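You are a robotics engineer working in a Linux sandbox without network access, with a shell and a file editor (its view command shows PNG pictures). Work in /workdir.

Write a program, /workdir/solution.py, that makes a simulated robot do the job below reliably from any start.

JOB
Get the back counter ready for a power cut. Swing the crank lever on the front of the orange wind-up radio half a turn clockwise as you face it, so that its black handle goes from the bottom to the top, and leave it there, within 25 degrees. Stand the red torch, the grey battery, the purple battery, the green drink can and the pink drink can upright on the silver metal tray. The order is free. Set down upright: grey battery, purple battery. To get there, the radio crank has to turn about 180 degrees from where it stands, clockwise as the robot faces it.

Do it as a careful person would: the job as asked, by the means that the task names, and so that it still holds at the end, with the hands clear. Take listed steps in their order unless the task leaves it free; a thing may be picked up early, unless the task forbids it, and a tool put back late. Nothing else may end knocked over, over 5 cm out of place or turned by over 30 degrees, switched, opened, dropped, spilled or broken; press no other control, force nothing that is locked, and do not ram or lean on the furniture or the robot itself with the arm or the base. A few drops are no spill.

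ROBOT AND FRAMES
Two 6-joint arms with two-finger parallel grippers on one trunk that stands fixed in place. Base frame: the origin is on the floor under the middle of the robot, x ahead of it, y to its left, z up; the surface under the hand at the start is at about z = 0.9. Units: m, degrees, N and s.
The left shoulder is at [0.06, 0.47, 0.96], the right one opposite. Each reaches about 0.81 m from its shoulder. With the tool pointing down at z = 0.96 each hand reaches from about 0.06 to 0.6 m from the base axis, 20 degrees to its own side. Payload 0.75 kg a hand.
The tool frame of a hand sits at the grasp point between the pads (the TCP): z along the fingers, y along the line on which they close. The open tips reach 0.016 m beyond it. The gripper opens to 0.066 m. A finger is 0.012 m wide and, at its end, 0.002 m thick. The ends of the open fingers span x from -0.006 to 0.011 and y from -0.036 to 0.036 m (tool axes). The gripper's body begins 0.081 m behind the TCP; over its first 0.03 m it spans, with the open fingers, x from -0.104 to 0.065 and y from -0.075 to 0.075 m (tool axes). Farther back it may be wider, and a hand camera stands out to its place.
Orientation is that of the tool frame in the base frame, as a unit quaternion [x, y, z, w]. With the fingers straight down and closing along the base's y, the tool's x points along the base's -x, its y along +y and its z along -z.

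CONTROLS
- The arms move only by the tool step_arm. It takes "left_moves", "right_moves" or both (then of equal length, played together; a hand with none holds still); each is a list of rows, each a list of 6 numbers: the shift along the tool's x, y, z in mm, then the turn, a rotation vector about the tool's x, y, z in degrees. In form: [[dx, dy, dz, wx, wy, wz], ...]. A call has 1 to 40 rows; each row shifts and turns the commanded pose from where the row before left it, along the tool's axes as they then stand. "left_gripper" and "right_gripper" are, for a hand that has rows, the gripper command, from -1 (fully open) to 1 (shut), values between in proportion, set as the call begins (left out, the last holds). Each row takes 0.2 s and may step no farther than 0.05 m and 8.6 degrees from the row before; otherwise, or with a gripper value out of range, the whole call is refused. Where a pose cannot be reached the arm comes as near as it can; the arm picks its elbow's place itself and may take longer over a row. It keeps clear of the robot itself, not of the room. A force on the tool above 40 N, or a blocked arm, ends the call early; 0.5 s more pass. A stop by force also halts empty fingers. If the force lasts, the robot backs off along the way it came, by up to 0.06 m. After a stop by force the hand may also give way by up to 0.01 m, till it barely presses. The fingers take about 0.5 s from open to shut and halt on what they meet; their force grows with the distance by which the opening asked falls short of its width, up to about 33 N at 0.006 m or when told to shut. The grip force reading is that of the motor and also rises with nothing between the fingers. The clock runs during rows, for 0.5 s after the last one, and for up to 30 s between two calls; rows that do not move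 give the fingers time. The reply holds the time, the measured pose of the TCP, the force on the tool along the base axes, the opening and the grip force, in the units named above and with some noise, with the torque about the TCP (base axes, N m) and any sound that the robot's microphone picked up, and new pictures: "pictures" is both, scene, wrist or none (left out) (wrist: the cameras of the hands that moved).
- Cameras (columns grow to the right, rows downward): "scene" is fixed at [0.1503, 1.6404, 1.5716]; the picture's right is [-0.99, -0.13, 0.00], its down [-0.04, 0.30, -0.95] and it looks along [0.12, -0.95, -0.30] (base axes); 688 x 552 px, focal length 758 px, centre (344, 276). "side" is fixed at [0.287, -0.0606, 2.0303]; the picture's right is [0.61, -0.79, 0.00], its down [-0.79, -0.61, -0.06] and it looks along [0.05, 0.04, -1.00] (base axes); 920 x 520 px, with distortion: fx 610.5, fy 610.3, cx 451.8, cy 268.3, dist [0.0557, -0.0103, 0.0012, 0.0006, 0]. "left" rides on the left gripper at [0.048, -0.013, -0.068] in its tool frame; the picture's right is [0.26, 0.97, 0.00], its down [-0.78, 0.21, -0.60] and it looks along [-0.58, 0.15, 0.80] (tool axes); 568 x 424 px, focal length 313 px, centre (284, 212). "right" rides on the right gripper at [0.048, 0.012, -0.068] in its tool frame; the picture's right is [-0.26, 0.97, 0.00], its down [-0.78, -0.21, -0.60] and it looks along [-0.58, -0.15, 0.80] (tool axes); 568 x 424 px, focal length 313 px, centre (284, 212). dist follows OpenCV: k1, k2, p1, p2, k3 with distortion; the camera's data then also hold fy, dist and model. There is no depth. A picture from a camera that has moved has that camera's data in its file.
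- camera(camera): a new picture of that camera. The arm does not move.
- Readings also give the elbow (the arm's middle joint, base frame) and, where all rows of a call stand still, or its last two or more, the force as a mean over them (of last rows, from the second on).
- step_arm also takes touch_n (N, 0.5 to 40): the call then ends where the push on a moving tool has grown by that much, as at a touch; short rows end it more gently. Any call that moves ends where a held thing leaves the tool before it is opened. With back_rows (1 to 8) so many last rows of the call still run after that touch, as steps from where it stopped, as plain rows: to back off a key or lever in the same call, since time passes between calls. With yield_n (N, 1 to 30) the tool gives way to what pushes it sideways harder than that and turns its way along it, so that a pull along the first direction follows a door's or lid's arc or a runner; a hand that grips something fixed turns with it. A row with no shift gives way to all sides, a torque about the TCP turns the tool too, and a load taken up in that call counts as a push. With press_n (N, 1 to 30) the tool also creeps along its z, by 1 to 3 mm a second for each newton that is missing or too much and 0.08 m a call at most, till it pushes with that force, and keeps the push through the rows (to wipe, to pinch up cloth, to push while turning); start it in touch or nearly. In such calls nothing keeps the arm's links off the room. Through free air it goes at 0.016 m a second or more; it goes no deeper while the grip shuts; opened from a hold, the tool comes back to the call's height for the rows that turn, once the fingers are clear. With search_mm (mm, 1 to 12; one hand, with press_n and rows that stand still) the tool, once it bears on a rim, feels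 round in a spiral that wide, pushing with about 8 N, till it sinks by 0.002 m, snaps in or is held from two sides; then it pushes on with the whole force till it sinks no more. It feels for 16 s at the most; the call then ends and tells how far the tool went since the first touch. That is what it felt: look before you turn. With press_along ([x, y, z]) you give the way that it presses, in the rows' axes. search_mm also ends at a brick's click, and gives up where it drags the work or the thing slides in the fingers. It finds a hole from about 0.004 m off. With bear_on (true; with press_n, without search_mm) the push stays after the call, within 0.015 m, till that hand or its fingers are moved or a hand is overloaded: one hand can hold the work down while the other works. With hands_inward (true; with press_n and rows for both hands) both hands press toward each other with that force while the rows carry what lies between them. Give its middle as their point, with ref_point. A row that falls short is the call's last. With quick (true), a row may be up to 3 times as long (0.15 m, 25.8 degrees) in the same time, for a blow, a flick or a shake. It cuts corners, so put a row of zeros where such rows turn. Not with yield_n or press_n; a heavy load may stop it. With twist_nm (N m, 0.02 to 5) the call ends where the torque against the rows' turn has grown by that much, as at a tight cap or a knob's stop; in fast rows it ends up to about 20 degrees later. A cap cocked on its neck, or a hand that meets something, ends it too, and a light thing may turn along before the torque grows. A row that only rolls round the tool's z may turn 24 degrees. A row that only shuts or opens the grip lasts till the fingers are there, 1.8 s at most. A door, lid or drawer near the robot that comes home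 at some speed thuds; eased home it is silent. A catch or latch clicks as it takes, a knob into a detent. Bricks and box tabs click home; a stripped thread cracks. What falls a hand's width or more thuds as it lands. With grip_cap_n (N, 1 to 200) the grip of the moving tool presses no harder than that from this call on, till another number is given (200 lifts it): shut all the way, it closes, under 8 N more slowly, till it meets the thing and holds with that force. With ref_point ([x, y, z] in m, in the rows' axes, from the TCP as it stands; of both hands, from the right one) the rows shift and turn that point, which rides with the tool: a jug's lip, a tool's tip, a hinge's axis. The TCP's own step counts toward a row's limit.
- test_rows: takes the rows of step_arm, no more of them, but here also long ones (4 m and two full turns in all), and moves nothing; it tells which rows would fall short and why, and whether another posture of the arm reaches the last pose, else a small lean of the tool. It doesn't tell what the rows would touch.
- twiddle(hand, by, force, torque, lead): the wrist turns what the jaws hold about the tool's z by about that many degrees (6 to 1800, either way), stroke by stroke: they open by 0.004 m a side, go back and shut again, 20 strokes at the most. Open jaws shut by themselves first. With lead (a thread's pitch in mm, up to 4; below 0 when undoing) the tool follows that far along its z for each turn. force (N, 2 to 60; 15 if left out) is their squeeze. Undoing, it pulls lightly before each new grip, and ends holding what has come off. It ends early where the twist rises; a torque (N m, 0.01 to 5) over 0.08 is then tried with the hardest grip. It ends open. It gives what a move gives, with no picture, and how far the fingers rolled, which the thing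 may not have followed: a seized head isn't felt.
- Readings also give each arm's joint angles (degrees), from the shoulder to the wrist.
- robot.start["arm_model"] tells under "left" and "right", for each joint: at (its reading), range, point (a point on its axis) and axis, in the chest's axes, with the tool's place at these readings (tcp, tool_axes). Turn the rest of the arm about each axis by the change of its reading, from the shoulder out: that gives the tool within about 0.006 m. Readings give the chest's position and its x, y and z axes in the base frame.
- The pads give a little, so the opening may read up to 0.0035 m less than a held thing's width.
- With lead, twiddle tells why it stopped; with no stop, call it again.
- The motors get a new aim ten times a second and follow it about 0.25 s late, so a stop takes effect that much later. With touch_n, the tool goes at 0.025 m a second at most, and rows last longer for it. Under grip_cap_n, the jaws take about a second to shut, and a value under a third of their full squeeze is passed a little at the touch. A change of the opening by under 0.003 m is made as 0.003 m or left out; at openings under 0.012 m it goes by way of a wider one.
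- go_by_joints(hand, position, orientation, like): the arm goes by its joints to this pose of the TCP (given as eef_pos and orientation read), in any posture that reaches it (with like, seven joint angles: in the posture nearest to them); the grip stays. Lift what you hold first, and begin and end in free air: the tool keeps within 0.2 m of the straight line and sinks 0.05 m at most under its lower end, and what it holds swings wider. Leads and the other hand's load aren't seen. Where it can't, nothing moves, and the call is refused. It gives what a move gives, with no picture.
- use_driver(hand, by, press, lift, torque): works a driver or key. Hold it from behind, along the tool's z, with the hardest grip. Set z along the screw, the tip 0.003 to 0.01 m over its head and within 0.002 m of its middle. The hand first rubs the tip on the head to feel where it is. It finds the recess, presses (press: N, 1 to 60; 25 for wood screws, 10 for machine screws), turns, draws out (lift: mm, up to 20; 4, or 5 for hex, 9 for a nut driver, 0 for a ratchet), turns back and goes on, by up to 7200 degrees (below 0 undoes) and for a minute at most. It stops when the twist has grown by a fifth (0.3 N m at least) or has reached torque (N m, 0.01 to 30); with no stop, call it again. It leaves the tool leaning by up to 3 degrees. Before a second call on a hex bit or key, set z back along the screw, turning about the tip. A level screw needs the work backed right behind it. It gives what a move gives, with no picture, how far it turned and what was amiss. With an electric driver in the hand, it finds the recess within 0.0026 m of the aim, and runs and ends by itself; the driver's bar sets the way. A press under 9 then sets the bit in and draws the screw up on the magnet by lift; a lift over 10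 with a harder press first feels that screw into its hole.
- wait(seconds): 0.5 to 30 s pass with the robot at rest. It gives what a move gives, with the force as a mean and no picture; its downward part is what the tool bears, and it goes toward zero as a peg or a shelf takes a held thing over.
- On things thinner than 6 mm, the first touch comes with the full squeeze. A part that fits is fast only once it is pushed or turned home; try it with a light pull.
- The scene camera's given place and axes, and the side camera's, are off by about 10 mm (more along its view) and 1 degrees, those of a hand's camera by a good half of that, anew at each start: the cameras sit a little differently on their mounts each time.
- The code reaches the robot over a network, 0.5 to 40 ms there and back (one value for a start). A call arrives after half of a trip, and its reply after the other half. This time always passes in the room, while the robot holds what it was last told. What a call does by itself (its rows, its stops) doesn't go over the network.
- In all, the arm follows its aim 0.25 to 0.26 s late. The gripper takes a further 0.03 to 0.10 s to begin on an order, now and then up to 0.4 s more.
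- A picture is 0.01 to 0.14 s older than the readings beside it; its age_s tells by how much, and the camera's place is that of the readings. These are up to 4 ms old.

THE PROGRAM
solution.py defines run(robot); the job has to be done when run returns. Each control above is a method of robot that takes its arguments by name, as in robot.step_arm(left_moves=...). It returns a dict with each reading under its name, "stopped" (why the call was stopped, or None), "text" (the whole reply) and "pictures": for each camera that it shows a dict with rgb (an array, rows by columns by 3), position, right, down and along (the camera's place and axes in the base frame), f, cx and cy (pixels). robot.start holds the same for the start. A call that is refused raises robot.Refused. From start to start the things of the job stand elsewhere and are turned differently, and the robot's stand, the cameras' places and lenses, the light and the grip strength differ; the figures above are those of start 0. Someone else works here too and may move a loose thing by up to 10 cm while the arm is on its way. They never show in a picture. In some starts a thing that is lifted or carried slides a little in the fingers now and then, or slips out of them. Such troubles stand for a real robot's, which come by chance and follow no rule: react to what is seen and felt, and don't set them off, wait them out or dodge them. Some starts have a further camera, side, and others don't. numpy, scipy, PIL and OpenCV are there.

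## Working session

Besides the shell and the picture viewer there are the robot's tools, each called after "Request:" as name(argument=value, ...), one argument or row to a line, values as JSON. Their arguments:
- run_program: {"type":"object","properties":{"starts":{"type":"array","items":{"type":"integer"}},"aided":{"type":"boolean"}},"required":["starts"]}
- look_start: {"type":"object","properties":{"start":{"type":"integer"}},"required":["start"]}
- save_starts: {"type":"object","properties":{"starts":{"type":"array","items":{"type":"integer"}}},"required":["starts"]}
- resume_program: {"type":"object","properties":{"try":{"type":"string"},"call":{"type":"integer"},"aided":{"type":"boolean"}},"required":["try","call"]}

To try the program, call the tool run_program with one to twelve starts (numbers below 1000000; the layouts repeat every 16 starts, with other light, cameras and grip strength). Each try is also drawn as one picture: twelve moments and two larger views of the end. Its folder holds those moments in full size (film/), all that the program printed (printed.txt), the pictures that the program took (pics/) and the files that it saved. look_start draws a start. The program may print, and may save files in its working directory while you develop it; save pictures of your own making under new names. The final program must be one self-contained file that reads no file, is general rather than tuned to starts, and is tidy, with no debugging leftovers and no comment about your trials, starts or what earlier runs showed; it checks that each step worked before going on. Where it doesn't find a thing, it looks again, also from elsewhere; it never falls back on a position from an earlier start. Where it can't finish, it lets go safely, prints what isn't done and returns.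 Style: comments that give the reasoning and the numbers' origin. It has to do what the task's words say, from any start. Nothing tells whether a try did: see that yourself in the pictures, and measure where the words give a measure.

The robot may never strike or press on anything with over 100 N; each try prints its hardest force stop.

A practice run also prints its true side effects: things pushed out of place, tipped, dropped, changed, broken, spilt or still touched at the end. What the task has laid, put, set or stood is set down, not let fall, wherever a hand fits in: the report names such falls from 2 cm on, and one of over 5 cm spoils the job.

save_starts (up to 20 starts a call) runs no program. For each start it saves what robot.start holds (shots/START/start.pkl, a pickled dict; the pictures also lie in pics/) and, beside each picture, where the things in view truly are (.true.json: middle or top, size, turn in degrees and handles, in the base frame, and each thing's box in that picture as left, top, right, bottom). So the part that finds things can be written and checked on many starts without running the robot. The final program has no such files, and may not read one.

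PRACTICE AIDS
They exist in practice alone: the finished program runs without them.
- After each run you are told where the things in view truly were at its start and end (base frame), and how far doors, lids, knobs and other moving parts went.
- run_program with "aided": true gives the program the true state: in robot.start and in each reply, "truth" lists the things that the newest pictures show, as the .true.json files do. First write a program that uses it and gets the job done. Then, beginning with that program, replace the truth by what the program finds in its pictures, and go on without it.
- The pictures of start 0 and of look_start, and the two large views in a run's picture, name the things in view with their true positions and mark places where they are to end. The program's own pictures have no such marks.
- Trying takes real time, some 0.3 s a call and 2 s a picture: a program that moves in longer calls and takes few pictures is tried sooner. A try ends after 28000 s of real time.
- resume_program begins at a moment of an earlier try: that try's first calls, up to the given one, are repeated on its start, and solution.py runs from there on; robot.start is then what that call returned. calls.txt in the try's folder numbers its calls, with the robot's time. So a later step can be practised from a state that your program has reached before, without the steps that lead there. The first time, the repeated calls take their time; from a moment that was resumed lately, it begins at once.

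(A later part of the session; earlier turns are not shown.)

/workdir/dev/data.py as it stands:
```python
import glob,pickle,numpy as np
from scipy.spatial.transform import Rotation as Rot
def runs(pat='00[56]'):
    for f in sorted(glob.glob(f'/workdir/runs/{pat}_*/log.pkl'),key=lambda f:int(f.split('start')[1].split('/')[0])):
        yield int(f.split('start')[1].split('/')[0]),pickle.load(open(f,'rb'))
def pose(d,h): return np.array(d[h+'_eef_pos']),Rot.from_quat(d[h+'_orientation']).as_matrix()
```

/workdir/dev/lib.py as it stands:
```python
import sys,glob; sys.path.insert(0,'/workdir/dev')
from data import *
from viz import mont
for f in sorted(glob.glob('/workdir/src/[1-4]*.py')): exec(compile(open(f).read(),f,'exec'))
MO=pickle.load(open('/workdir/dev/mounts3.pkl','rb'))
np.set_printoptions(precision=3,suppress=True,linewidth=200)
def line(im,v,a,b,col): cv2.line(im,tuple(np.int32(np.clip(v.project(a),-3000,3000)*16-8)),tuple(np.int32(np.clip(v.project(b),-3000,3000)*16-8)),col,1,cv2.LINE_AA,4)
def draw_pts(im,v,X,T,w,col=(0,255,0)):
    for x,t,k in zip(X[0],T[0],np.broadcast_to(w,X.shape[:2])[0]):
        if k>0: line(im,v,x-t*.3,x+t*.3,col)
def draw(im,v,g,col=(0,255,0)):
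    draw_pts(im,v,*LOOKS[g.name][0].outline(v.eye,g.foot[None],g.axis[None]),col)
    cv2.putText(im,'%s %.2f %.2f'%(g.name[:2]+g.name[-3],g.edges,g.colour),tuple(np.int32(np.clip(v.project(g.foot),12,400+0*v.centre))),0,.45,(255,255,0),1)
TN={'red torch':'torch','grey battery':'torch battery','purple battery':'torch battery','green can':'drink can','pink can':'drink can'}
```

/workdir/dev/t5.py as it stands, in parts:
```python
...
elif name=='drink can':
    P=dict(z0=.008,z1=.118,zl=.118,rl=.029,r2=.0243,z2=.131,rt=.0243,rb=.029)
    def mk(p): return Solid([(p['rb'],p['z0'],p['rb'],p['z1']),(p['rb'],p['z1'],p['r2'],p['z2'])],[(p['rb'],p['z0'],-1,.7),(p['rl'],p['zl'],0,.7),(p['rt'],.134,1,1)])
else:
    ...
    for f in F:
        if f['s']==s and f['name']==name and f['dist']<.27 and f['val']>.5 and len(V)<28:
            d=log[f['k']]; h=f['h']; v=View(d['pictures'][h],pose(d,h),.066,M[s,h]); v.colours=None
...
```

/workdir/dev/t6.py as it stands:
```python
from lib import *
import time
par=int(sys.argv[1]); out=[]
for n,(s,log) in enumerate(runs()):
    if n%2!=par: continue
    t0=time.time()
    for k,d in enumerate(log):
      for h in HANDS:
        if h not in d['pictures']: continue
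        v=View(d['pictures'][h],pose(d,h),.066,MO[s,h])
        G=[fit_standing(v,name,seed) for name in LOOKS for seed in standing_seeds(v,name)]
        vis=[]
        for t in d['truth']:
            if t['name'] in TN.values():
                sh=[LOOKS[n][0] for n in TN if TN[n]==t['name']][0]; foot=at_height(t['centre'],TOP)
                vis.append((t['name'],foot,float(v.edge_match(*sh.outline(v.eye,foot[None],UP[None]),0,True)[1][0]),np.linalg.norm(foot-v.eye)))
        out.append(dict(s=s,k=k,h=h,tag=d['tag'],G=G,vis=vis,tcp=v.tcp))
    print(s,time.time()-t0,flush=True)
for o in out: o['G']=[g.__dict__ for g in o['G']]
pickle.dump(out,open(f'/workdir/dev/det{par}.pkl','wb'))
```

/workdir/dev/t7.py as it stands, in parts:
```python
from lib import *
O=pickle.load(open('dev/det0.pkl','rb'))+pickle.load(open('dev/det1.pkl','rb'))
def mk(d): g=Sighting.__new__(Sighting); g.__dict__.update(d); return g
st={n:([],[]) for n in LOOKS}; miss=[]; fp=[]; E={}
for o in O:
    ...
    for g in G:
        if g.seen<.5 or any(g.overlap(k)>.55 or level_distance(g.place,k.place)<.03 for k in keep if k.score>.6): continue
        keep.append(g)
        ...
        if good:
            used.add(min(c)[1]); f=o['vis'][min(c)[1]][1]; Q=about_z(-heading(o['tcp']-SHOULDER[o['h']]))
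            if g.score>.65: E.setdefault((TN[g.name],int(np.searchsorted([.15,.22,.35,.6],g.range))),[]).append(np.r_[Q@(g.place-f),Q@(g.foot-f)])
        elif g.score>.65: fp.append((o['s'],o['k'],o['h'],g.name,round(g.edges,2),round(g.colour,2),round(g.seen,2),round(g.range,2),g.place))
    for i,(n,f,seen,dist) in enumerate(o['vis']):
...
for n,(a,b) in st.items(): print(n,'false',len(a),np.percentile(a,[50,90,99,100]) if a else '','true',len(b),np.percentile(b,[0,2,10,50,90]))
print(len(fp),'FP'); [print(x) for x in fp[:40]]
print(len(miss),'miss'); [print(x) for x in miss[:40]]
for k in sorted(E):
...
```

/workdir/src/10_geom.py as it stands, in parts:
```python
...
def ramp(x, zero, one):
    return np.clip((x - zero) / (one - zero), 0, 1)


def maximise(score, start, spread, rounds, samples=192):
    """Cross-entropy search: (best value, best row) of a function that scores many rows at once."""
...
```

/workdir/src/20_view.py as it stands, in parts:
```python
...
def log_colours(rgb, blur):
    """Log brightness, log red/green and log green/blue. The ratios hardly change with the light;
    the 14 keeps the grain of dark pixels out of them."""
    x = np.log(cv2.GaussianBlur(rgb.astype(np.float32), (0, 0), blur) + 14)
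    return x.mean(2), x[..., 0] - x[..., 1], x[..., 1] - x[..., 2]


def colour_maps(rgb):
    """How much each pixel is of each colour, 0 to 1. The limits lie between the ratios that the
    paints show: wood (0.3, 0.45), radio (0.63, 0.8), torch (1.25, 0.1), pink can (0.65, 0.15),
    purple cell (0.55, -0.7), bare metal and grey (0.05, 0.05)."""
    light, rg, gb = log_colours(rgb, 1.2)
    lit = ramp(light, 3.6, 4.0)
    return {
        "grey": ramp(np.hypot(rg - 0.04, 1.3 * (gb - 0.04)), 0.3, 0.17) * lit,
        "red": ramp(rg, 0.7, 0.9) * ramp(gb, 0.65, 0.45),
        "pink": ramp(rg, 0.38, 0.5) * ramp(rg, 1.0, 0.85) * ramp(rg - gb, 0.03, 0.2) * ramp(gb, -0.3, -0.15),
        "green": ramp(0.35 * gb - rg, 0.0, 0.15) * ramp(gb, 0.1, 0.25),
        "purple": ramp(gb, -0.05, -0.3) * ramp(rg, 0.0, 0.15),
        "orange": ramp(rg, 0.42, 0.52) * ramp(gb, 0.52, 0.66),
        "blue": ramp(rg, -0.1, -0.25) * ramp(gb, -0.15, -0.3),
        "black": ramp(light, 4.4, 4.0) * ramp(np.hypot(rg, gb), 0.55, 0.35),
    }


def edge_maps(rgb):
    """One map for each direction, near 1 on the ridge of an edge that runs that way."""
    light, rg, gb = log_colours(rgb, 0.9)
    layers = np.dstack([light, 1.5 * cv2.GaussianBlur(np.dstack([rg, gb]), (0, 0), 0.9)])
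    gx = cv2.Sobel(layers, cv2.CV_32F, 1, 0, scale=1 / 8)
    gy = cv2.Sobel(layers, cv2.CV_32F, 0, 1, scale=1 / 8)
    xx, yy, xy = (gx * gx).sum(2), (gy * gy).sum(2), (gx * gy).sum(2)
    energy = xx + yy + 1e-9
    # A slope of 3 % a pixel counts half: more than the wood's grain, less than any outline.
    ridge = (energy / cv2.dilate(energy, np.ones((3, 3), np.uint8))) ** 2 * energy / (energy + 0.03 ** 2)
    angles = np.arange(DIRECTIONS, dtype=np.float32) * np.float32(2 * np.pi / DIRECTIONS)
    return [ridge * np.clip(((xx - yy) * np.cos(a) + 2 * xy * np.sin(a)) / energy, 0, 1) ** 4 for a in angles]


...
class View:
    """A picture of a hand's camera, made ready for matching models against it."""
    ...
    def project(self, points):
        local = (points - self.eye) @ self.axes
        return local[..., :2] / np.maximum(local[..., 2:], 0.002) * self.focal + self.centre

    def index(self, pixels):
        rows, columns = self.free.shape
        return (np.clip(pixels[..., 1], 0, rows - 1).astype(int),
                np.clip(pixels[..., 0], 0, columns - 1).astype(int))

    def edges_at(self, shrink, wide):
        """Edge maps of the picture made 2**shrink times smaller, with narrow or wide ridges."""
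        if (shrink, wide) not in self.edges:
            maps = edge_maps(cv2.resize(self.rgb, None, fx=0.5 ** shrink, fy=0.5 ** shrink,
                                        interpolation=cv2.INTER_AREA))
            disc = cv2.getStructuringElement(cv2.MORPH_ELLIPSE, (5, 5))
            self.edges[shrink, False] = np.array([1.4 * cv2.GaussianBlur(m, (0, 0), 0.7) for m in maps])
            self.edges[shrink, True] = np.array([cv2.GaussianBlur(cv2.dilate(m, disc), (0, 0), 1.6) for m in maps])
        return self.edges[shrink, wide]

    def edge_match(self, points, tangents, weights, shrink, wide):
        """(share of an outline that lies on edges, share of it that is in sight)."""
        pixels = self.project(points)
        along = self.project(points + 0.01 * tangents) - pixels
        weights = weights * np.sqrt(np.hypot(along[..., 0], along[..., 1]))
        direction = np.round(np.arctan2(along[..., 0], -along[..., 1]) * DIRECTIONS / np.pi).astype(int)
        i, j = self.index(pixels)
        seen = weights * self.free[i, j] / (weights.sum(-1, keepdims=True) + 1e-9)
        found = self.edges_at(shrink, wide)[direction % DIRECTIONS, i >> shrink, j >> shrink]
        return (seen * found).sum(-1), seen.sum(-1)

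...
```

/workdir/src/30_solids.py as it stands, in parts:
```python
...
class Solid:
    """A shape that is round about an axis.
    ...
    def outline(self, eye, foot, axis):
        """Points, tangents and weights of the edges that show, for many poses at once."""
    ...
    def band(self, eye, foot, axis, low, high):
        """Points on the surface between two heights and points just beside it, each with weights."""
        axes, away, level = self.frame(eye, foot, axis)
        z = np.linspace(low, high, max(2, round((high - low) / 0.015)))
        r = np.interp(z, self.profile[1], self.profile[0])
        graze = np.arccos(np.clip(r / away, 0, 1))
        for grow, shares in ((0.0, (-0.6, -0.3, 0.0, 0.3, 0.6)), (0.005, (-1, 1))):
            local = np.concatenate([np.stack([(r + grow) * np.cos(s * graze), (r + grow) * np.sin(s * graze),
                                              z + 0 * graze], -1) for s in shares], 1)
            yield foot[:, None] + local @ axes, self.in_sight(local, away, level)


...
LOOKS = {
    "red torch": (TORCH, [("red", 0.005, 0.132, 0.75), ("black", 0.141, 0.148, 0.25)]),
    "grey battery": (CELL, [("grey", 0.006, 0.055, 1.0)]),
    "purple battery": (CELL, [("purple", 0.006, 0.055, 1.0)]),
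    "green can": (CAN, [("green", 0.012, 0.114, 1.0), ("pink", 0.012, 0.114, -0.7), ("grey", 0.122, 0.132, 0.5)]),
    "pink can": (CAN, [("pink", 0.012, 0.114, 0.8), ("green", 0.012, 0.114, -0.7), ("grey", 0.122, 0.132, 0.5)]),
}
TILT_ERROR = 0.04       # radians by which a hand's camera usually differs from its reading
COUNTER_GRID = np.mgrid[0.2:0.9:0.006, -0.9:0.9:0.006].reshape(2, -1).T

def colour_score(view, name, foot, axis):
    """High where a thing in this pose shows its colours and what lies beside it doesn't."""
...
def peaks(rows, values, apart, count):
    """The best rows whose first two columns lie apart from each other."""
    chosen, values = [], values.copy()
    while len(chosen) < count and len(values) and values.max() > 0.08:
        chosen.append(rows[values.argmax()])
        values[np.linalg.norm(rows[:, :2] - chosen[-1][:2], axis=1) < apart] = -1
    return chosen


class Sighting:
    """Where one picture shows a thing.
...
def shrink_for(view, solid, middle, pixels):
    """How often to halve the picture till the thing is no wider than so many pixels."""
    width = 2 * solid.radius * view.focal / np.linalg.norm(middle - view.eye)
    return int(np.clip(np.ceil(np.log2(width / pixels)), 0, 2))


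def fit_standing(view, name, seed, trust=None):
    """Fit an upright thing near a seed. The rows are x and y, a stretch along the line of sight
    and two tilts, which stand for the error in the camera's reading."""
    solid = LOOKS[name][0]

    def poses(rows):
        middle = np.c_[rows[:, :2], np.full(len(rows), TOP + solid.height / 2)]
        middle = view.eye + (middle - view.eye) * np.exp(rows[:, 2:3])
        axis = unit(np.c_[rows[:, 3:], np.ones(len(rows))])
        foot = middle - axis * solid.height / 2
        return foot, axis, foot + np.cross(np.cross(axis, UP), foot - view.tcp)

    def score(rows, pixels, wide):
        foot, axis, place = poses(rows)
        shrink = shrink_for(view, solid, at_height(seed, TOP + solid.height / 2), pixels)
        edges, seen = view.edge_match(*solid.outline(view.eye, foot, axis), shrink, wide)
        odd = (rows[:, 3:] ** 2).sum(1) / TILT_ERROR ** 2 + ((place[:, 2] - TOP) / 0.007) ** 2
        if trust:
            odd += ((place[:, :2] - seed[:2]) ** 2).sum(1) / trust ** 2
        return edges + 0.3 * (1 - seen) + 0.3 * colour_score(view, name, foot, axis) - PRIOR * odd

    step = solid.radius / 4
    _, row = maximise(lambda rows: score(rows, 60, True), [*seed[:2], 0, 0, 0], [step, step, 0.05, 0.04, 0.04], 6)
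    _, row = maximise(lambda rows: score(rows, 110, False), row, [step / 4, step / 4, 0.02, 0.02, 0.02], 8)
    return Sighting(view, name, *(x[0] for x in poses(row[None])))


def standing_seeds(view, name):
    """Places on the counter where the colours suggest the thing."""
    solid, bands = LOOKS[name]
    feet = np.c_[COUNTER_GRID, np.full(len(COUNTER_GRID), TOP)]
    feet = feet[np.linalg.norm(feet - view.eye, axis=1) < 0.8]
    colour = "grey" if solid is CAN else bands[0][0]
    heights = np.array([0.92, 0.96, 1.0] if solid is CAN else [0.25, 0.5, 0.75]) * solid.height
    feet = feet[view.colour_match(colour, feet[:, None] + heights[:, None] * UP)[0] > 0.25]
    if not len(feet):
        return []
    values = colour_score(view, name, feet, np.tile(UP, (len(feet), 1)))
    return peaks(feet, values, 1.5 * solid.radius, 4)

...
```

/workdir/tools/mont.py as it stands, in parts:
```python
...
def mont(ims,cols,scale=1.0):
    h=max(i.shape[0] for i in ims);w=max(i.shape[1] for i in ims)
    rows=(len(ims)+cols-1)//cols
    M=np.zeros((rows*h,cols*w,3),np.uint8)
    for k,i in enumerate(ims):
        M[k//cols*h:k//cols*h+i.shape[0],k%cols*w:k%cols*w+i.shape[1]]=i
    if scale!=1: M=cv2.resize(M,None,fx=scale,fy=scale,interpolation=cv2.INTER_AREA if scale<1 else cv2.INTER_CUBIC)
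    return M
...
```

```bash
cd /workdir && python - <<'EOF'
s=open('src/20_view.py').read()
s=s.replace('''    light, rg, gb = log_colours(rgb, 0.9)
    layers = np.dstack([light, 1.5 * cv2.GaussianBlur(np.dstack([rg, gb]), (0, 0), 0.9)])
    gx = cv2.Sobel(layers, cv2.CV_32F, 1, 0, scale=1 / 8)
    gy = cv2.Sobel(layers, cv2.CV_32F, 0, 1, scale=1 / 8)
''','''    x = cv2.GaussianBlur(rgb.astype(np.float32), (0, 0), 0.9)
    light = x.mean(2)
    layers = np.dstack([light, 1.5 * cv2.GaussianBlur(np.diff(x, axis=2), (0, 0), 0.9)])
    ambient = 8 * (cv2.GaussianBlur(light, (0, 0), 4)[..., None] + 14)     # 8 is Sobel's gain
    gx = cv2.Sobel(layers, cv2.CV_32F, 1, 0) / ambient
    gy = cv2.Sobel(layers, cv2.CV_32F, 0, 1) / ambient
''')
s=s.replace('''    return {
        "grey": ramp(np.hypot(rg - 0.04, 1.3 * (gb - 0.04)), 0.3, 0.17) * lit,
''','''    grey = ramp(np.hypot(rg - 0.04, 1.3 * (gb - 0.04)), 0.3, 0.17) * lit
    return {
        "grey": grey,
        "dark grey": grey * ramp(light - np.percentile(light, 80), -0.15, -0.35),
''')
s=s.replace('''    def edge_match(self, points, tangents, weights, shrink, wide):
        """(share of an outline that lies on edges, share of it that is in sight)."""
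''','''    def edge_match(self, points, tangents, weights, shrink, wide):
        """(share of an outline that lies on edges, share of it that is in sight)."""
''')
open('src/20_view.py','w').write(s)
s=open('src/30_solids.py').read()
s=s.replace('''[("grey", 0.006, 0.055, 1.0)]''','''[("dark grey", 0.006, 0.052, 1.0)]''')
s=s.replace("np.mgrid[0.2:0.9:0.006","np.mgrid[0.22:0.8:0.006")
open('src/30_solids.py','w').write(s)
s=open('dev/t7.py').read()
s=s.replace("fp.append((o['s'],o['k'],o['h'],g.name,round(g.edges,2),round(g.colour,2),round(g.seen,2),round(g.range,2),g.place))","fp.append((o,g))")
s=s.replace("used.add(min(c)[1]);","tp.append((o,g)); used.add(min(c)[1]);").replace("miss=[];","miss=[]; tp=[];")
s=s.replace("[print(x) for x in fp[:40]]","").replace("; [print(x) for x in miss[:40]]","")
s+='''
LOG=dict(runs())
def tile(o,g):
    d=LOG[o['s']][o['k']]; h=o['h']; v=View(d['pictures'][h],pose(d,h),.066,MO[o['s'],h]); im=v.rgb[:,:,::-1].copy()
    draw_pts(im,v,*LOOKS[g.name][0].outline(v.eye,g.foot[None],g.axis[None]))
    x,y,w,hh=cv2.boundingRect(np.int32(g.hull)); r=int(max(w,hh)*.8)+10; c=(x+w/2,y+hh/2)
    im=cv2.resize(cv2.getRectSubPix(im,(2*r,2*r),c),(200,200))
    cv2.putText(im,'%s e%.2f c%.2f'%(g.name[:6],g.edges,g.colour),(2,14),0,.45,(0,255,255),1); cv2.putText(im,'%d/%d s%.2f r%.2f'%(o['s'],o['k'],g.seen,g.range),(2,195),0,.45,(0,255,255),1); return im
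cv2.imwrite('view/a.png',mont([tile(*x) for x in sorted(fp,key=lambda x:-x[1].score)[:27]]+[tile(*x) for x in sorted([x for x in tp if x[1].score>.55],key=lambda x:x[1].score)[:27]],9))
'''
open('dev/t7.py','w').write(s)
EOF
export OMP_NUM_THREADS=1 OPENBLAS_NUM_THREADS=1; python dev/t6.py 0 >/dev/null & python dev/t6.py 1 >/dev/null; wait; python dev/t7.py
```

```text
red torch false 196 [0.429 0.58  0.707 0.787] true 122 [0.27  0.849 0.974 1.091 1.171]
grey battery false 787 [0.478 0.714 0.928 1.03 ] true 105 [0.394 0.497 0.867 1.022 1.181]
purple battery false 94 [0.362 0.548 0.949 1.018] true 155 [0.25  0.463 0.891 1.173 1.298]
green can false 895 [0.359 0.535 0.73  0.952] true 99 [0.531 0.591 0.713 0.922 1.183]
pink can false 839 [0.36  0.516 0.695 1.013] true 110 [0.454 0.577 0.713 0.903 1.058]
200 FP
49 miss
('drink can', 0) 14 [ 4.6 -0.2  0.2  7.9  0.2  1.6] [3.5 5.9 3.4 4.1 3.6 3.5]
('drink can', 1) 35 [ 6.3 -0.2 -2.2  9.   0.6 -0.4] [5.8 4.7 4.9 7.1 6.  5.1]
('drink can', 2) 58 [ 6.1 -0.2 -7.  10.4  1.7 -4. ] [ 8.1  8.5  6.1  8.6 10.3  6.4]
('drink can', 3) 85 [-0.3 -1.9 -9.4  7.7  1.4 -4.5] [12.8 10.7  7.8 12.6 13.2  8.3]
('drink can', 4) 8 [ 26.   -2.5  -3.6  17.   -3.3 -17.2] [24.9 28.2  6.5 27.5 27.8 10.5]
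('torch', 0) 16 [3.2 0.9 1.4 5.  0.1 2.4] [2.2 5.  3.2 3.8 4.  3.1]
('torch', 1) 16 [3.  1.1 1.6 3.4 0.4 2.1] [1.8 5.1 3.2 3.2 4.1 4.2]
('torch', 2) 42 [ 4.4  0.8 -0.3  4.3 -0.5 -0.7] [4.2 6.  2.5 6.3 9.6 3.8]
('torch', 3) 42 [ 8.2 -0.5 -1.9  4.9 -1.3 -4.3] [12.1  9.1  3.4 13.1 12.5  6.8]
('torch', 4) 4 [ 35.1   6.5   1.   24.4   4.2 -13.1] [10.   7.   5.1 10.5 13.8 13.4]
('torch battery', 0) 12 [ 2.8  0.2  0.9  4.1 -0.1  1.7] [1.1 4.6 2.6 1.5 2.6 3.6]
('torch battery', 1) 23 [3.3 1.4 0.3 5.  0.5 2. ] [2.7 5.1 2.4 3.4 2.4 4.6]
('torch battery', 2) 58 [ 3.2  1.1 -2.8  5.  -0.  -0.6] [5.8 6.2 3.6 5.8 7.9 5.6]
('torch battery', 3) 128 [ 6.7 -1.7 -6.8  8.4 -2.5 -4.8] [12.1 11.3  4.5 11.9 13.1  7.3]
('torch battery', 4) 26 [ 24.   -2.5  -6.5  17.4  -1.5 -17.1] [19.8 25.8  3.4 19.8 24.4 13.2]
```

View /workdir/view/a.png

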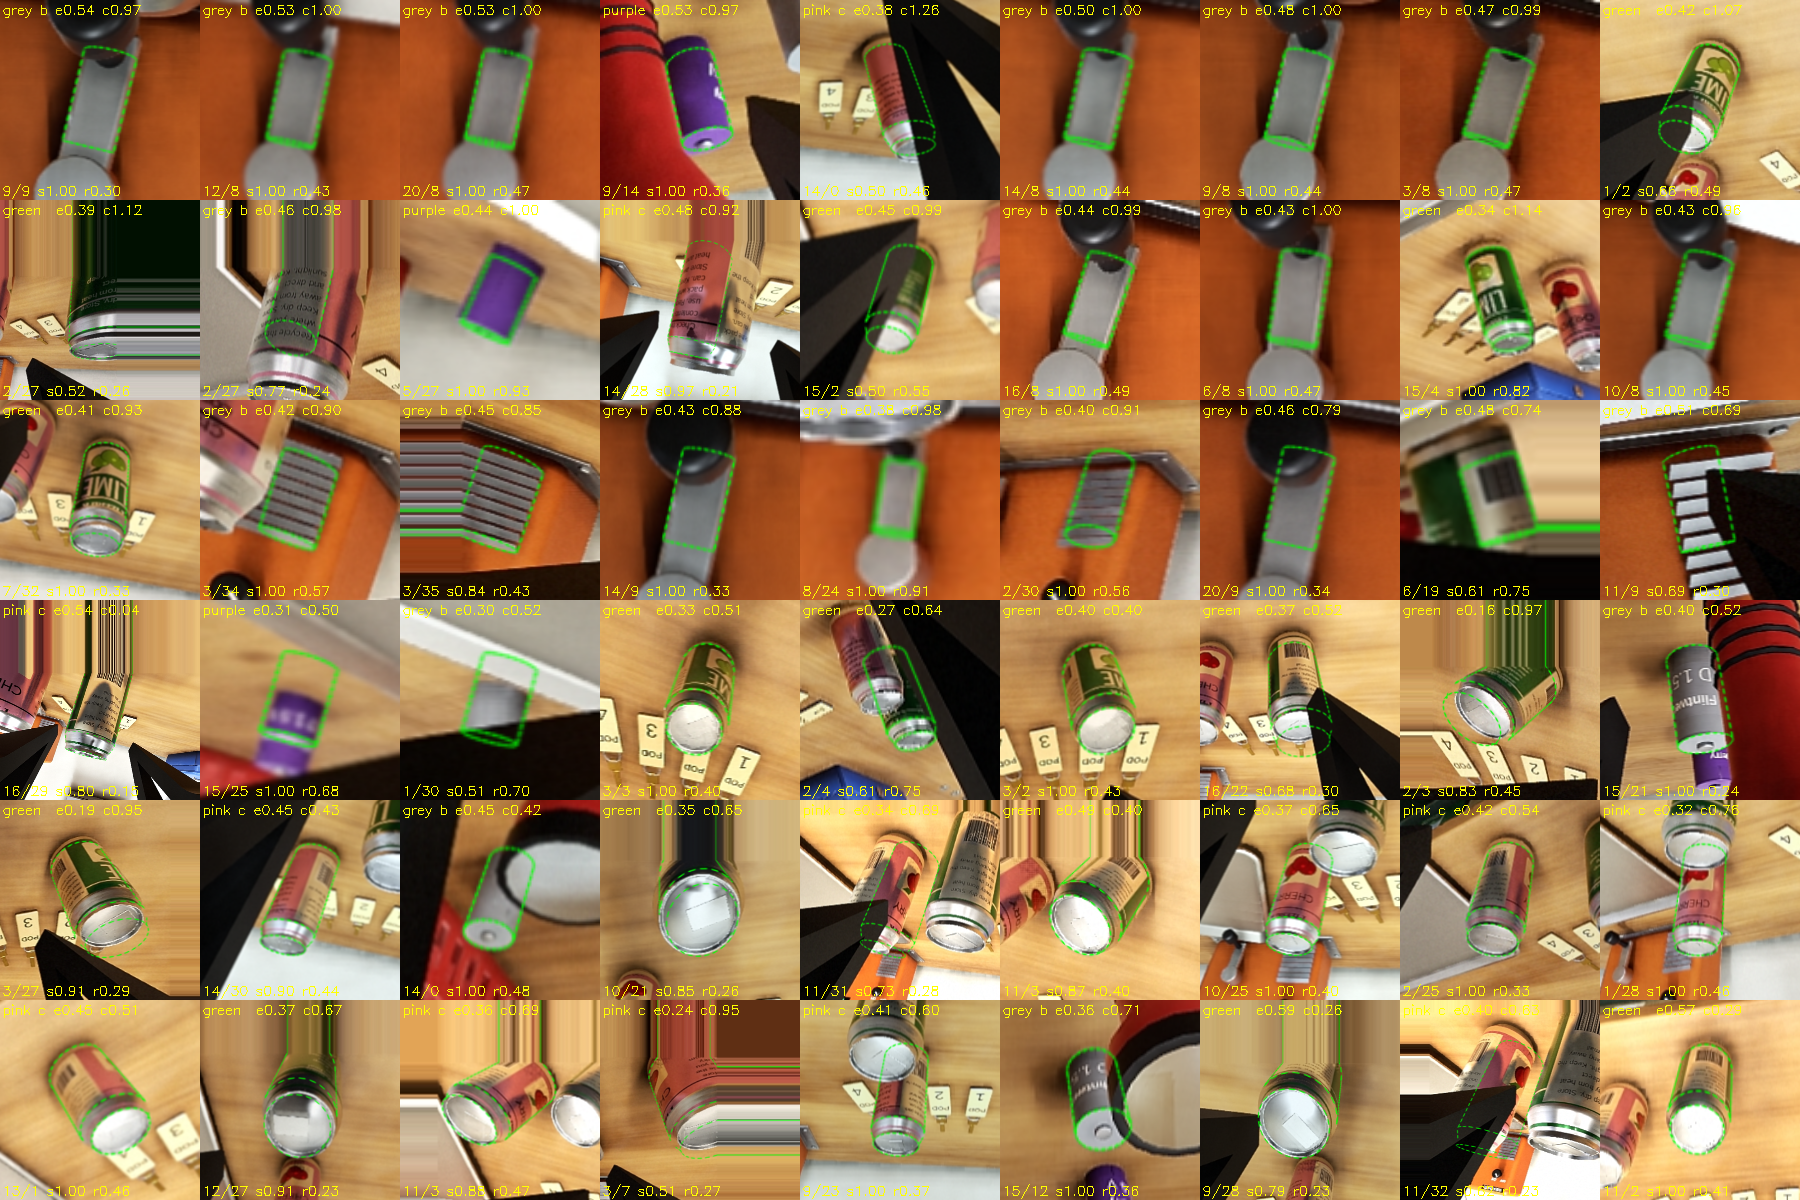

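```bash
cd /workdir && python - <<'EOF'
s=open('src/20_view.py').read()
s=s.replace('''            self.edges[shrink, True] = np.array([cv2.GaussianBlur(cv2.dilate(m, disc), (0, 0), 1.6) for m in maps])
''','''            # Lettering is edge all over once widened, so half of the neighbourhood's mean is taken off.
            self.edges[shrink, True] = np.array([1.3 * cv2.GaussianBlur(m, (0, 0), 1.5) - 0.65 * cv2.blur(m, (19, 19))
                                                 for m in (cv2.dilate(m, disc) for m in maps)])
''')
open('src/20_view.py','w').write(s)
s=open('src/30_solids.py').read()
s=s.replace('''        z = np.linspace(low, high, max(2,''','''        if low == high:     # the top face, which shows from above only
            around = np.arange(8) * np.pi / 4
            for radii in ((0.3, 0.65), (1.25,)):
                local = np.array([[r * self.radius * np.cos(a), r * self.radius * np.sin(a), low]
                                  for r in radii for a in around])
                yield foot[:, None] + local @ axes, 1.0
            return
        z = np.linspace(low, high, max(2,''')
s=s.replace('''("pink", 0.012, 0.114, -0.7), ("grey", 0.122, 0.132, 0.5)]''','''("pink", 0.012, 0.114, -0.7), ("grey", 0.131, 0.131, 0.7)]''')
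s=s.replace('''("green", 0.012, 0.114, -0.7), ("grey", 0.122, 0.132, 0.5)]''','''("green", 0.012, 0.114, -0.7), ("grey", 0.131, 0.131, 0.7)]''')
s=s.replace('''("green", 0.012, 0.114, 1.0)''','''("green", 0.012, 0.114, 0.7)''').replace('''("pink", 0.012, 0.114, 0.8)''','''("pink", 0.012, 0.114, 0.6)''')
i=s.index("    step = solid.radius / 4"); j=s.index("def standing_seeds")
s=s[:i]+'''    step = solid.radius / 3
    best, row = -9.0, None
    for _ in range(3):      # labels hold many edges, so one search alone can get stuck
        _, rough = maximise(lambda rows: score(rows, 60, True), [*seed[:2], 0, 0, 0], [step, step, 0.04, 0.03, 0.03], 6)
        value, fine = maximise(lambda rows: score(rows, 110, False), rough, [0.001, 0.001, 0.02, 0.02, 0.02], 7, 128)
        if value > best:
            best, row = value, fine
        if best < 0.42:     # not worth another search
            break
    return Sighting(view, name, *(x[0] for x in poses(row[None])))


'''+s[j:]
s=s.replace('''    values = colour_score(view, name, feet, np.tile(UP, (len(feet), 1)))
    return peaks(feet, values, 1.5 * solid.radius, 4)''','''    axis = np.tile(UP, (len(feet), 1))
    values = colour_score(view, name, feet, axis)
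    feet, axis, values = (x[np.argsort(-values)[:600]] for x in (feet, axis, values))
    shrinks = np.array([shrink_for(view, solid, foot + UP * solid.height / 2, 45) for foot in feet])
    for shrink in set(shrinks):
        k = shrinks == shrink
        values[k] = 0.5 * values[k] + view.edge_match(*solid.outline(view.eye, feet[k], axis[k]), shrink, True)[0]
    return peaks(feet, values, 1.2 * solid.radius, 3)''')
s=s.replace("values.max() > 0.08","values.max() > 0.3")
open('src/30_solids.py','w').write(s)
s=open('dev/t7.py').read()
s=s.replace("        if g.seen<.5 or","        if g.place[0]>.72 and abs(g.place[1])<.3 or g.range>.7 or g.seen<.6 or")
open('dev/t7.py','w').write(s)
EOF
export OMP_NUM_THREADS=1 OPENBLAS_NUM_THREADS=1; python dev/t6.py 0 | tail -2 & python dev/t6.py 1 >/dev/null; wait; python dev/t7.py
```

```text
14 28.100722551345825
16 24.213853120803833
red torch false 92 [0.489 0.579 0.664 0.673] true 115 [0.772 0.963 0.988 1.104 1.178]
grey battery false 218 [0.491 0.729 0.918 0.945] true 111 [0.529 0.619 0.868 1.012 1.18 ]
purple battery false 42 [0.455 0.589 0.902 1.019] true 140 [0.295 0.5   0.932 1.182 1.3  ]
green can false 442 [0.448 0.544 0.751 1.179] true 97 [0.437 0.692 0.856 0.974 1.155]
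pink can false 402 [0.451 0.56  0.668 0.834] true 101 [0.594 0.703 0.751 0.94  1.126]
68 FP
35 miss
('drink can', 0) 13 [ 4.7  1.6  0.8  6.8 -0.5  1.8] [2.  2.9 3.3 2.7 3.7 3.7]
('drink can', 1) 39 [ 5.6 -0.3 -1.4  7.5  1.1  0. ] [4.4 6.4 3.6 6.7 6.6 4.5]
('drink can', 2) 55 [ 5.2 -0.9 -8.1 10.1  1.4 -4.6] [6.8 7.5 5.7 7.6 9.9 7.6]
('drink can', 3) 86 [-2.3 -2.7 -7.5  4.6  0.7 -3.4] [11.5  9.5  8.5 11.4 11.5  7.8]
('drink can', 4) 2 [ 29.8 -24.   -7.5  27.1 -23.1 -10. ] [14.9 20.2  1.   6.9 19.6  8.9]
('torch', 0) 16 [2.4 1.1 1.5 3.1 0.3 1.9] [2.6 4.8 2.5 3.  3.7 2.9]
('torch', 1) 16 [3.  1.1 1.7 3.4 0.3 2.1] [2.  5.1 3.1 3.1 4.  4.2]
('torch', 2) 40 [ 4.3  0.7 -0.2  4.3 -0.4 -0.3] [3.5 6.1 2.4 6.3 9.6 3.6]
('torch', 3) 42 [ 8.1 -0.4 -1.6  4.8 -1.3 -4. ] [12.1  8.6  2.8 13.  12.4  6. ]
('torch', 4) 1 [44.7  4.6  7.9 41.7  1.9  5.1] [0. 0. 0. 0. 0. 0.]
('torch battery', 0) 12 [ 2.8  0.2  0.9  4.  -0.1  1.8] [1.1 4.6 2.6 1.5 2.6 3.6]
('torch battery', 1) 23 [ 3.   1.5 -0.2  4.9  0.5  1.7] [2.4 5.2 2.5 3.3 2.4 5.1]
('torch battery', 2) 54 [ 3.4  1.6 -3.1  5.1  0.1 -0.6] [5.5 6.4 3.6 5.9 7.8 5.6]
('torch battery', 3) 137 [ 5.9 -1.3 -7.   7.9 -2.6 -4.6] [11.6 11.   4.  11.7 13.1  6.8]
('torch battery', 4) 17 [ 18.7   3.   -8.9  15.7   4.6 -13.1] [20.2 22.1  3.1 21.4 20.5 11.1]
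```

View /workdir/view/a.png

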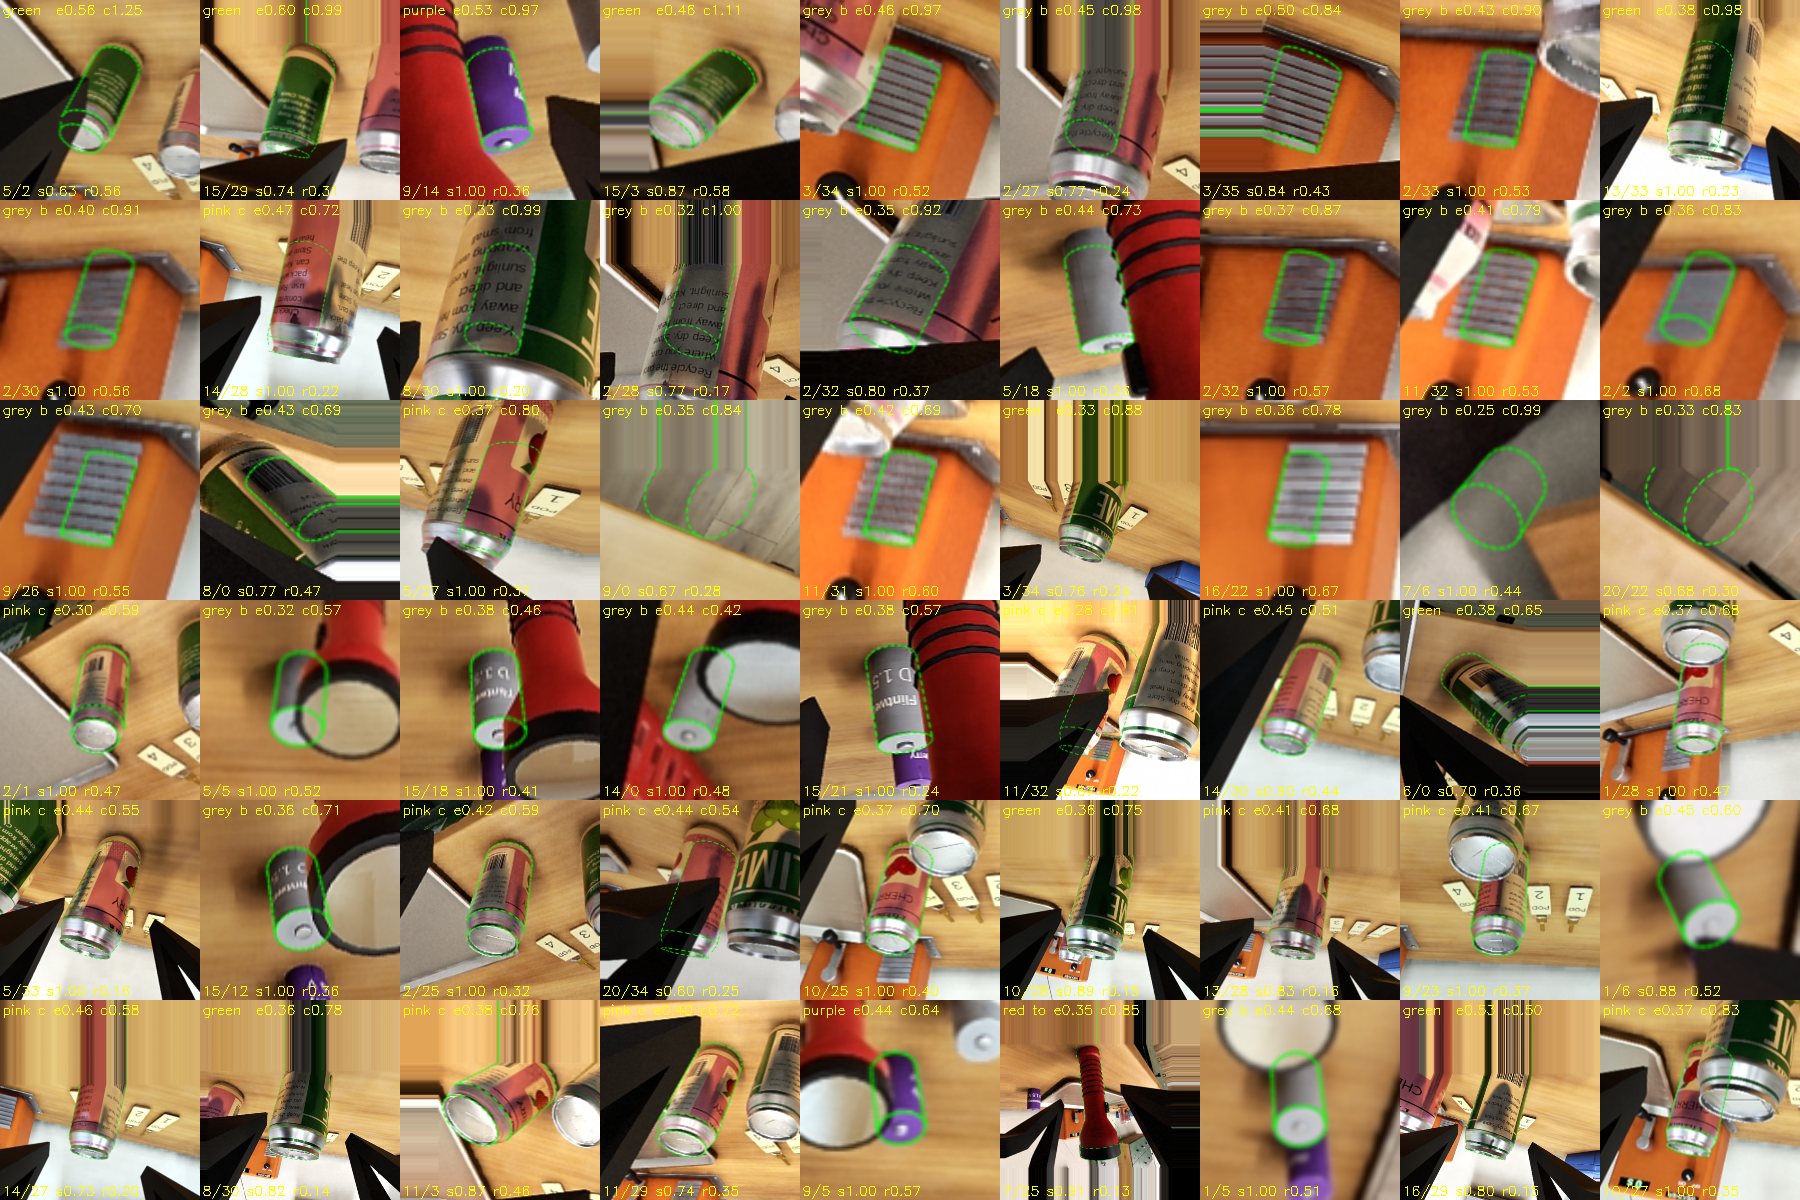

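```bash
cd /workdir && cat > dev/v10.py <<'EOF'
from lib import *
O=pickle.load(open('dev/det0.pkl','rb'))+pickle.load(open('dev/det1.pkl','rb'))
def mk(d): g=Sighting.__new__(Sighting); g.__dict__.update(d); return g
LOG=dict(runs()); ims=[]
for o in O:
    if o['tag']!='high_drink can': continue
    G=sorted([g for g in map(mk,o['G']) if 'can' in g.name and g.score>.8 and g.range<.33 and g.seen>.9],key=lambda g:-g.score)[:1]
    for g in G:
        d=LOG[o['s']][o['k']]; h=o['h']; v=View(d['pictures'][h],pose(d,h),.066,MO[o['s'],h])
        x,y,w,hh=cv2.boundingRect(np.int32(g.hull)); r=int(max(w,hh)*.6); x0,y0=x+w//2-r*2//3,y+hh//2-r; S=450/(2*r)
        im=cv2.warpAffine(v.rgb[:,:,::-1].copy(),np.array([[S,0,-x0*S+S/2-.5],[0,S,-y0*S+S/2-.5]]),(300,450),flags=cv2.INTER_CUBIC)
        X,T,W=CAN.outline(v.eye,g.foot[None],g.axis[None])
        for u in (v.project(X[0][W[0]>0])-[x0,y0])*S: cv2.circle(im,tuple(np.int32(u)),1,(255,255,0),-1)
        cv2.putText(im,'z%.0f t%.1f'%((g.place[2]-TOP)*1000,np.degrees(np.arccos(g.axis[2]))),(2,14),0,.5,(0,0,255),2); ims.append(im)
cv2.imwrite('view/a.png',mont(ims[:12],6))
EOF
python dev/v10.py
```

```text
(no output)
```

View /workdir/view/a.png

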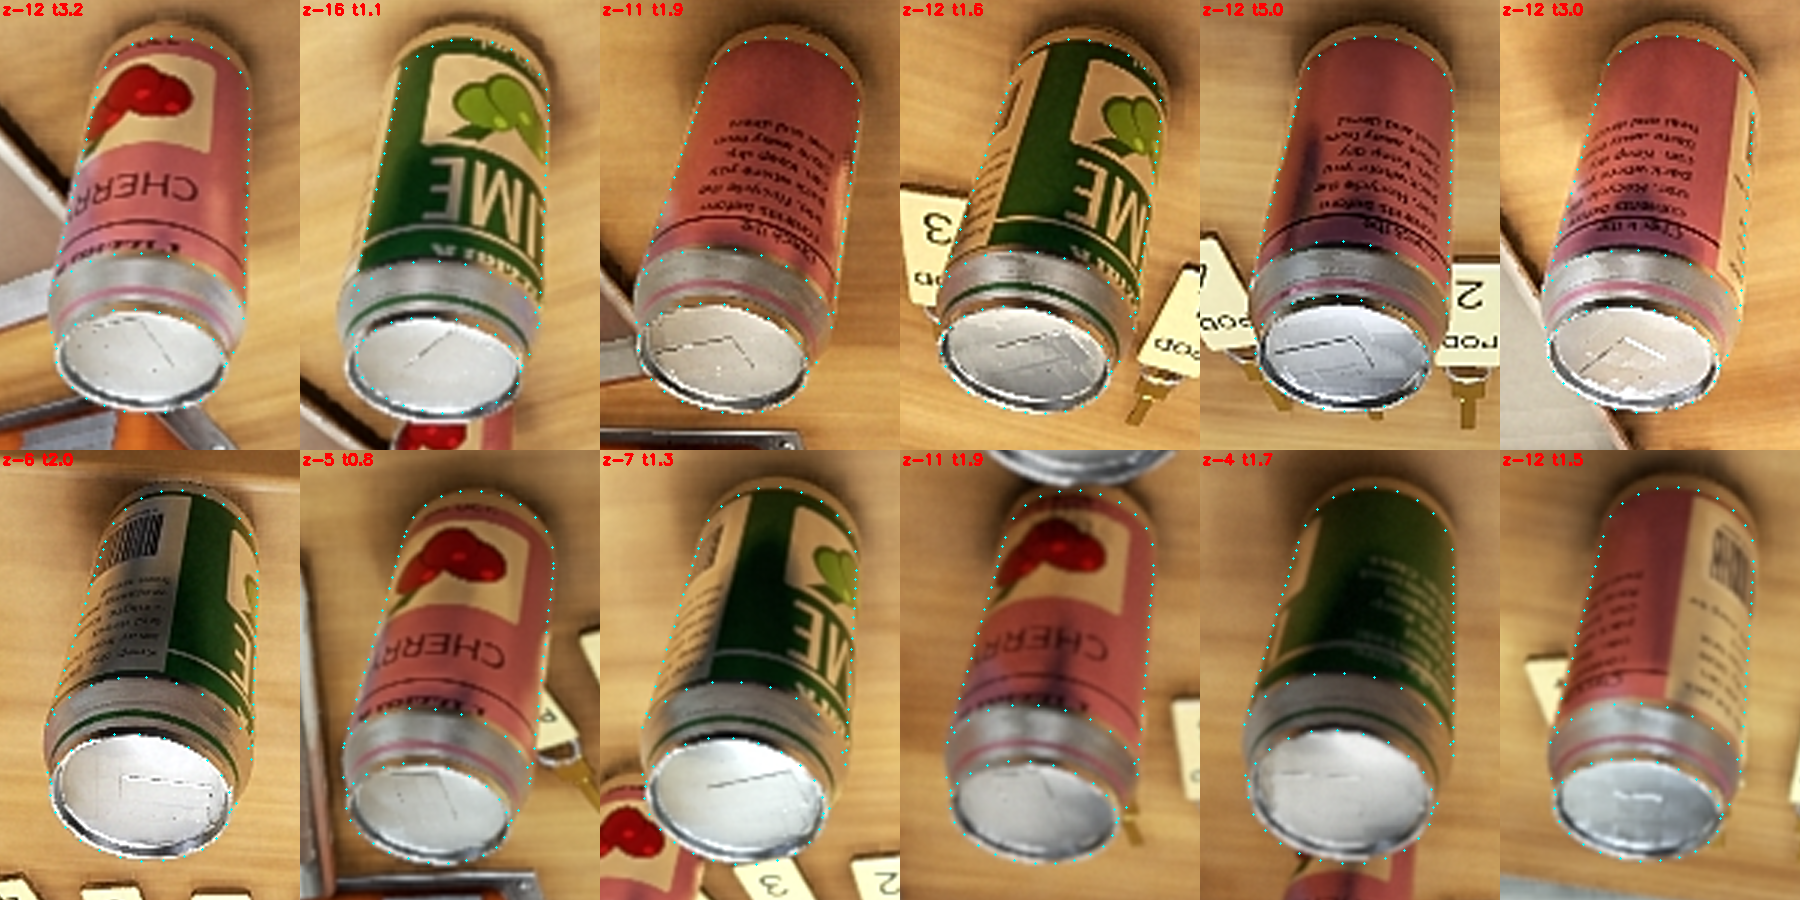

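```bash
cd /workdir && python - <<'EOF'
s=open('dev/t5.py').read()
s=s.replace("P=dict(z0=.008,z1=.118,zl=.118,rl=.029,r2=.0243,z2=.131,rt=.0243,rb=.029)","P=dict(z0=.008,zb=.019,z1=.1187,zl=.1175,r2=.025,z2=.128,rt=.024,zs=.126,rs=.026)")
s=s.replace("def mk(p): return Solid([(p['rb'],p['z0'],p['rb'],p['z1']),(p['rb'],p['z1'],p['r2'],p['z2'])],[(p['rb'],p['z0'],-1,.7),(p['rl'],p['zl'],0,.7),(p['rt'],.134,1,1)])",
"def mk(p): return Solid([(.029,p['z0'],.029,p['z1']),(.029,p['z1'],p['r2'],p['z2'])],[(.029,p['z0'],-1,.7),(.029,p['zb'],0,1),(.029,p['zl'],0,1),(p['rs'],p['zs'],0,.5),(p['rt'],.134,1,1.3)])")
s=s.replace("f['dist']<.27 and f['val']>.5 and len(V)<28","f['dist']<.3 and f['val']>.5 and len(V)<45")
open('dev/t5.py','w').write(s)
EOF
export OMP_NUM_THREADS=1 OPENBLAS_NUM_THREADS=1; python dev/t5.py 'drink can' & python dev/t5.py torch > /tmp/a.txt; wait; cat /tmp/a.txt; python dev/t5.py 'torch battery'
```

```text
39 0.5150210333306392 {'z0': 0.008, 'zb': 0.019, 'z1': 0.1187, 'zl': 0.1175, 'r2': 0.025, 'z2': 0.128, 'rt': 0.024, 'zs': 0.126, 'rs': 0.026}
39 0.5241229163213433 {'z0': 0.0095, 'zb': 0.0175, 'z1': 0.1186, 'zl': 0.117, 'r2': 0.0257, 'z2': 0.1266, 'rt': 0.0242, 'zs': 0.1265, 'rs': 0.026}
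39 0.5237514052737408 {'z0': 0.0094, 'zb': 0.0177, 'z1': 0.1186, 'zl': 0.1169, 'r2': 0.0262, 'z2': 0.126, 'rt': 0.0241, 'zs': 0.1269, 'rs': 0.0264}
0.5301431532841121 {'z0': 0.0094, 'zb': 0.0175, 'z1': 0.1186, 'zl': 0.1175, 'r2': 0.0263, 'z2': 0.1258, 'rt': 0.0241, 'zs': 0.127, 'rs': 0.0263}
34 0.5687530490288352 {'rt': 0.018, 'zt': 0.012, 'rb': 0.0163, 'rn': 0.0158, 'z1': 0.107, 'z2': 0.128, 'rh': 0.0255, 'z3': 0.138, 'rz': 0.0267}
34 0.6178316880920489 {'rt': 0.0177, 'zt': 0.0134, 'rb': 0.0167, 'rn': 0.0159, 'z1': 0.105, 'z2': 0.126, 'rh': 0.0258, 'z3': 0.1384, 'rz': 0.0266}
34 0.6217942073986551 {'rt': 0.0178, 'zt': 0.0136, 'rb': 0.0167, 'rn': 0.0157, 'z1': 0.1045, 'z2': 0.1261, 'rh': 0.0257, 'z3': 0.1385, 'rz': 0.0266}
0.6237822427410624 {'rt': 0.0178, 'zt': 0.014, 'rb': 0.0167, 'rn': 0.0157, 'z1': 0.1043, 'z2': 0.126, 'rh': 0.0256, 'z3': 0.1385, 'rz': 0.0265}
45 0.7398374750343557 {'h': 0.0585, 'z0': 0.0, 'rt': 0.0165}
45 0.7441711626267036 {'h': 0.0585, 'z0': -0.0, 'rt': 0.0163}
45 0.7451667114327655 {'h': 0.0585, 'z0': 0.0, 'rt': 0.0163}
0.7449357091393719 {'h': 0.0585, 'z0': 0.0001, 'rt': 0.0162}
```

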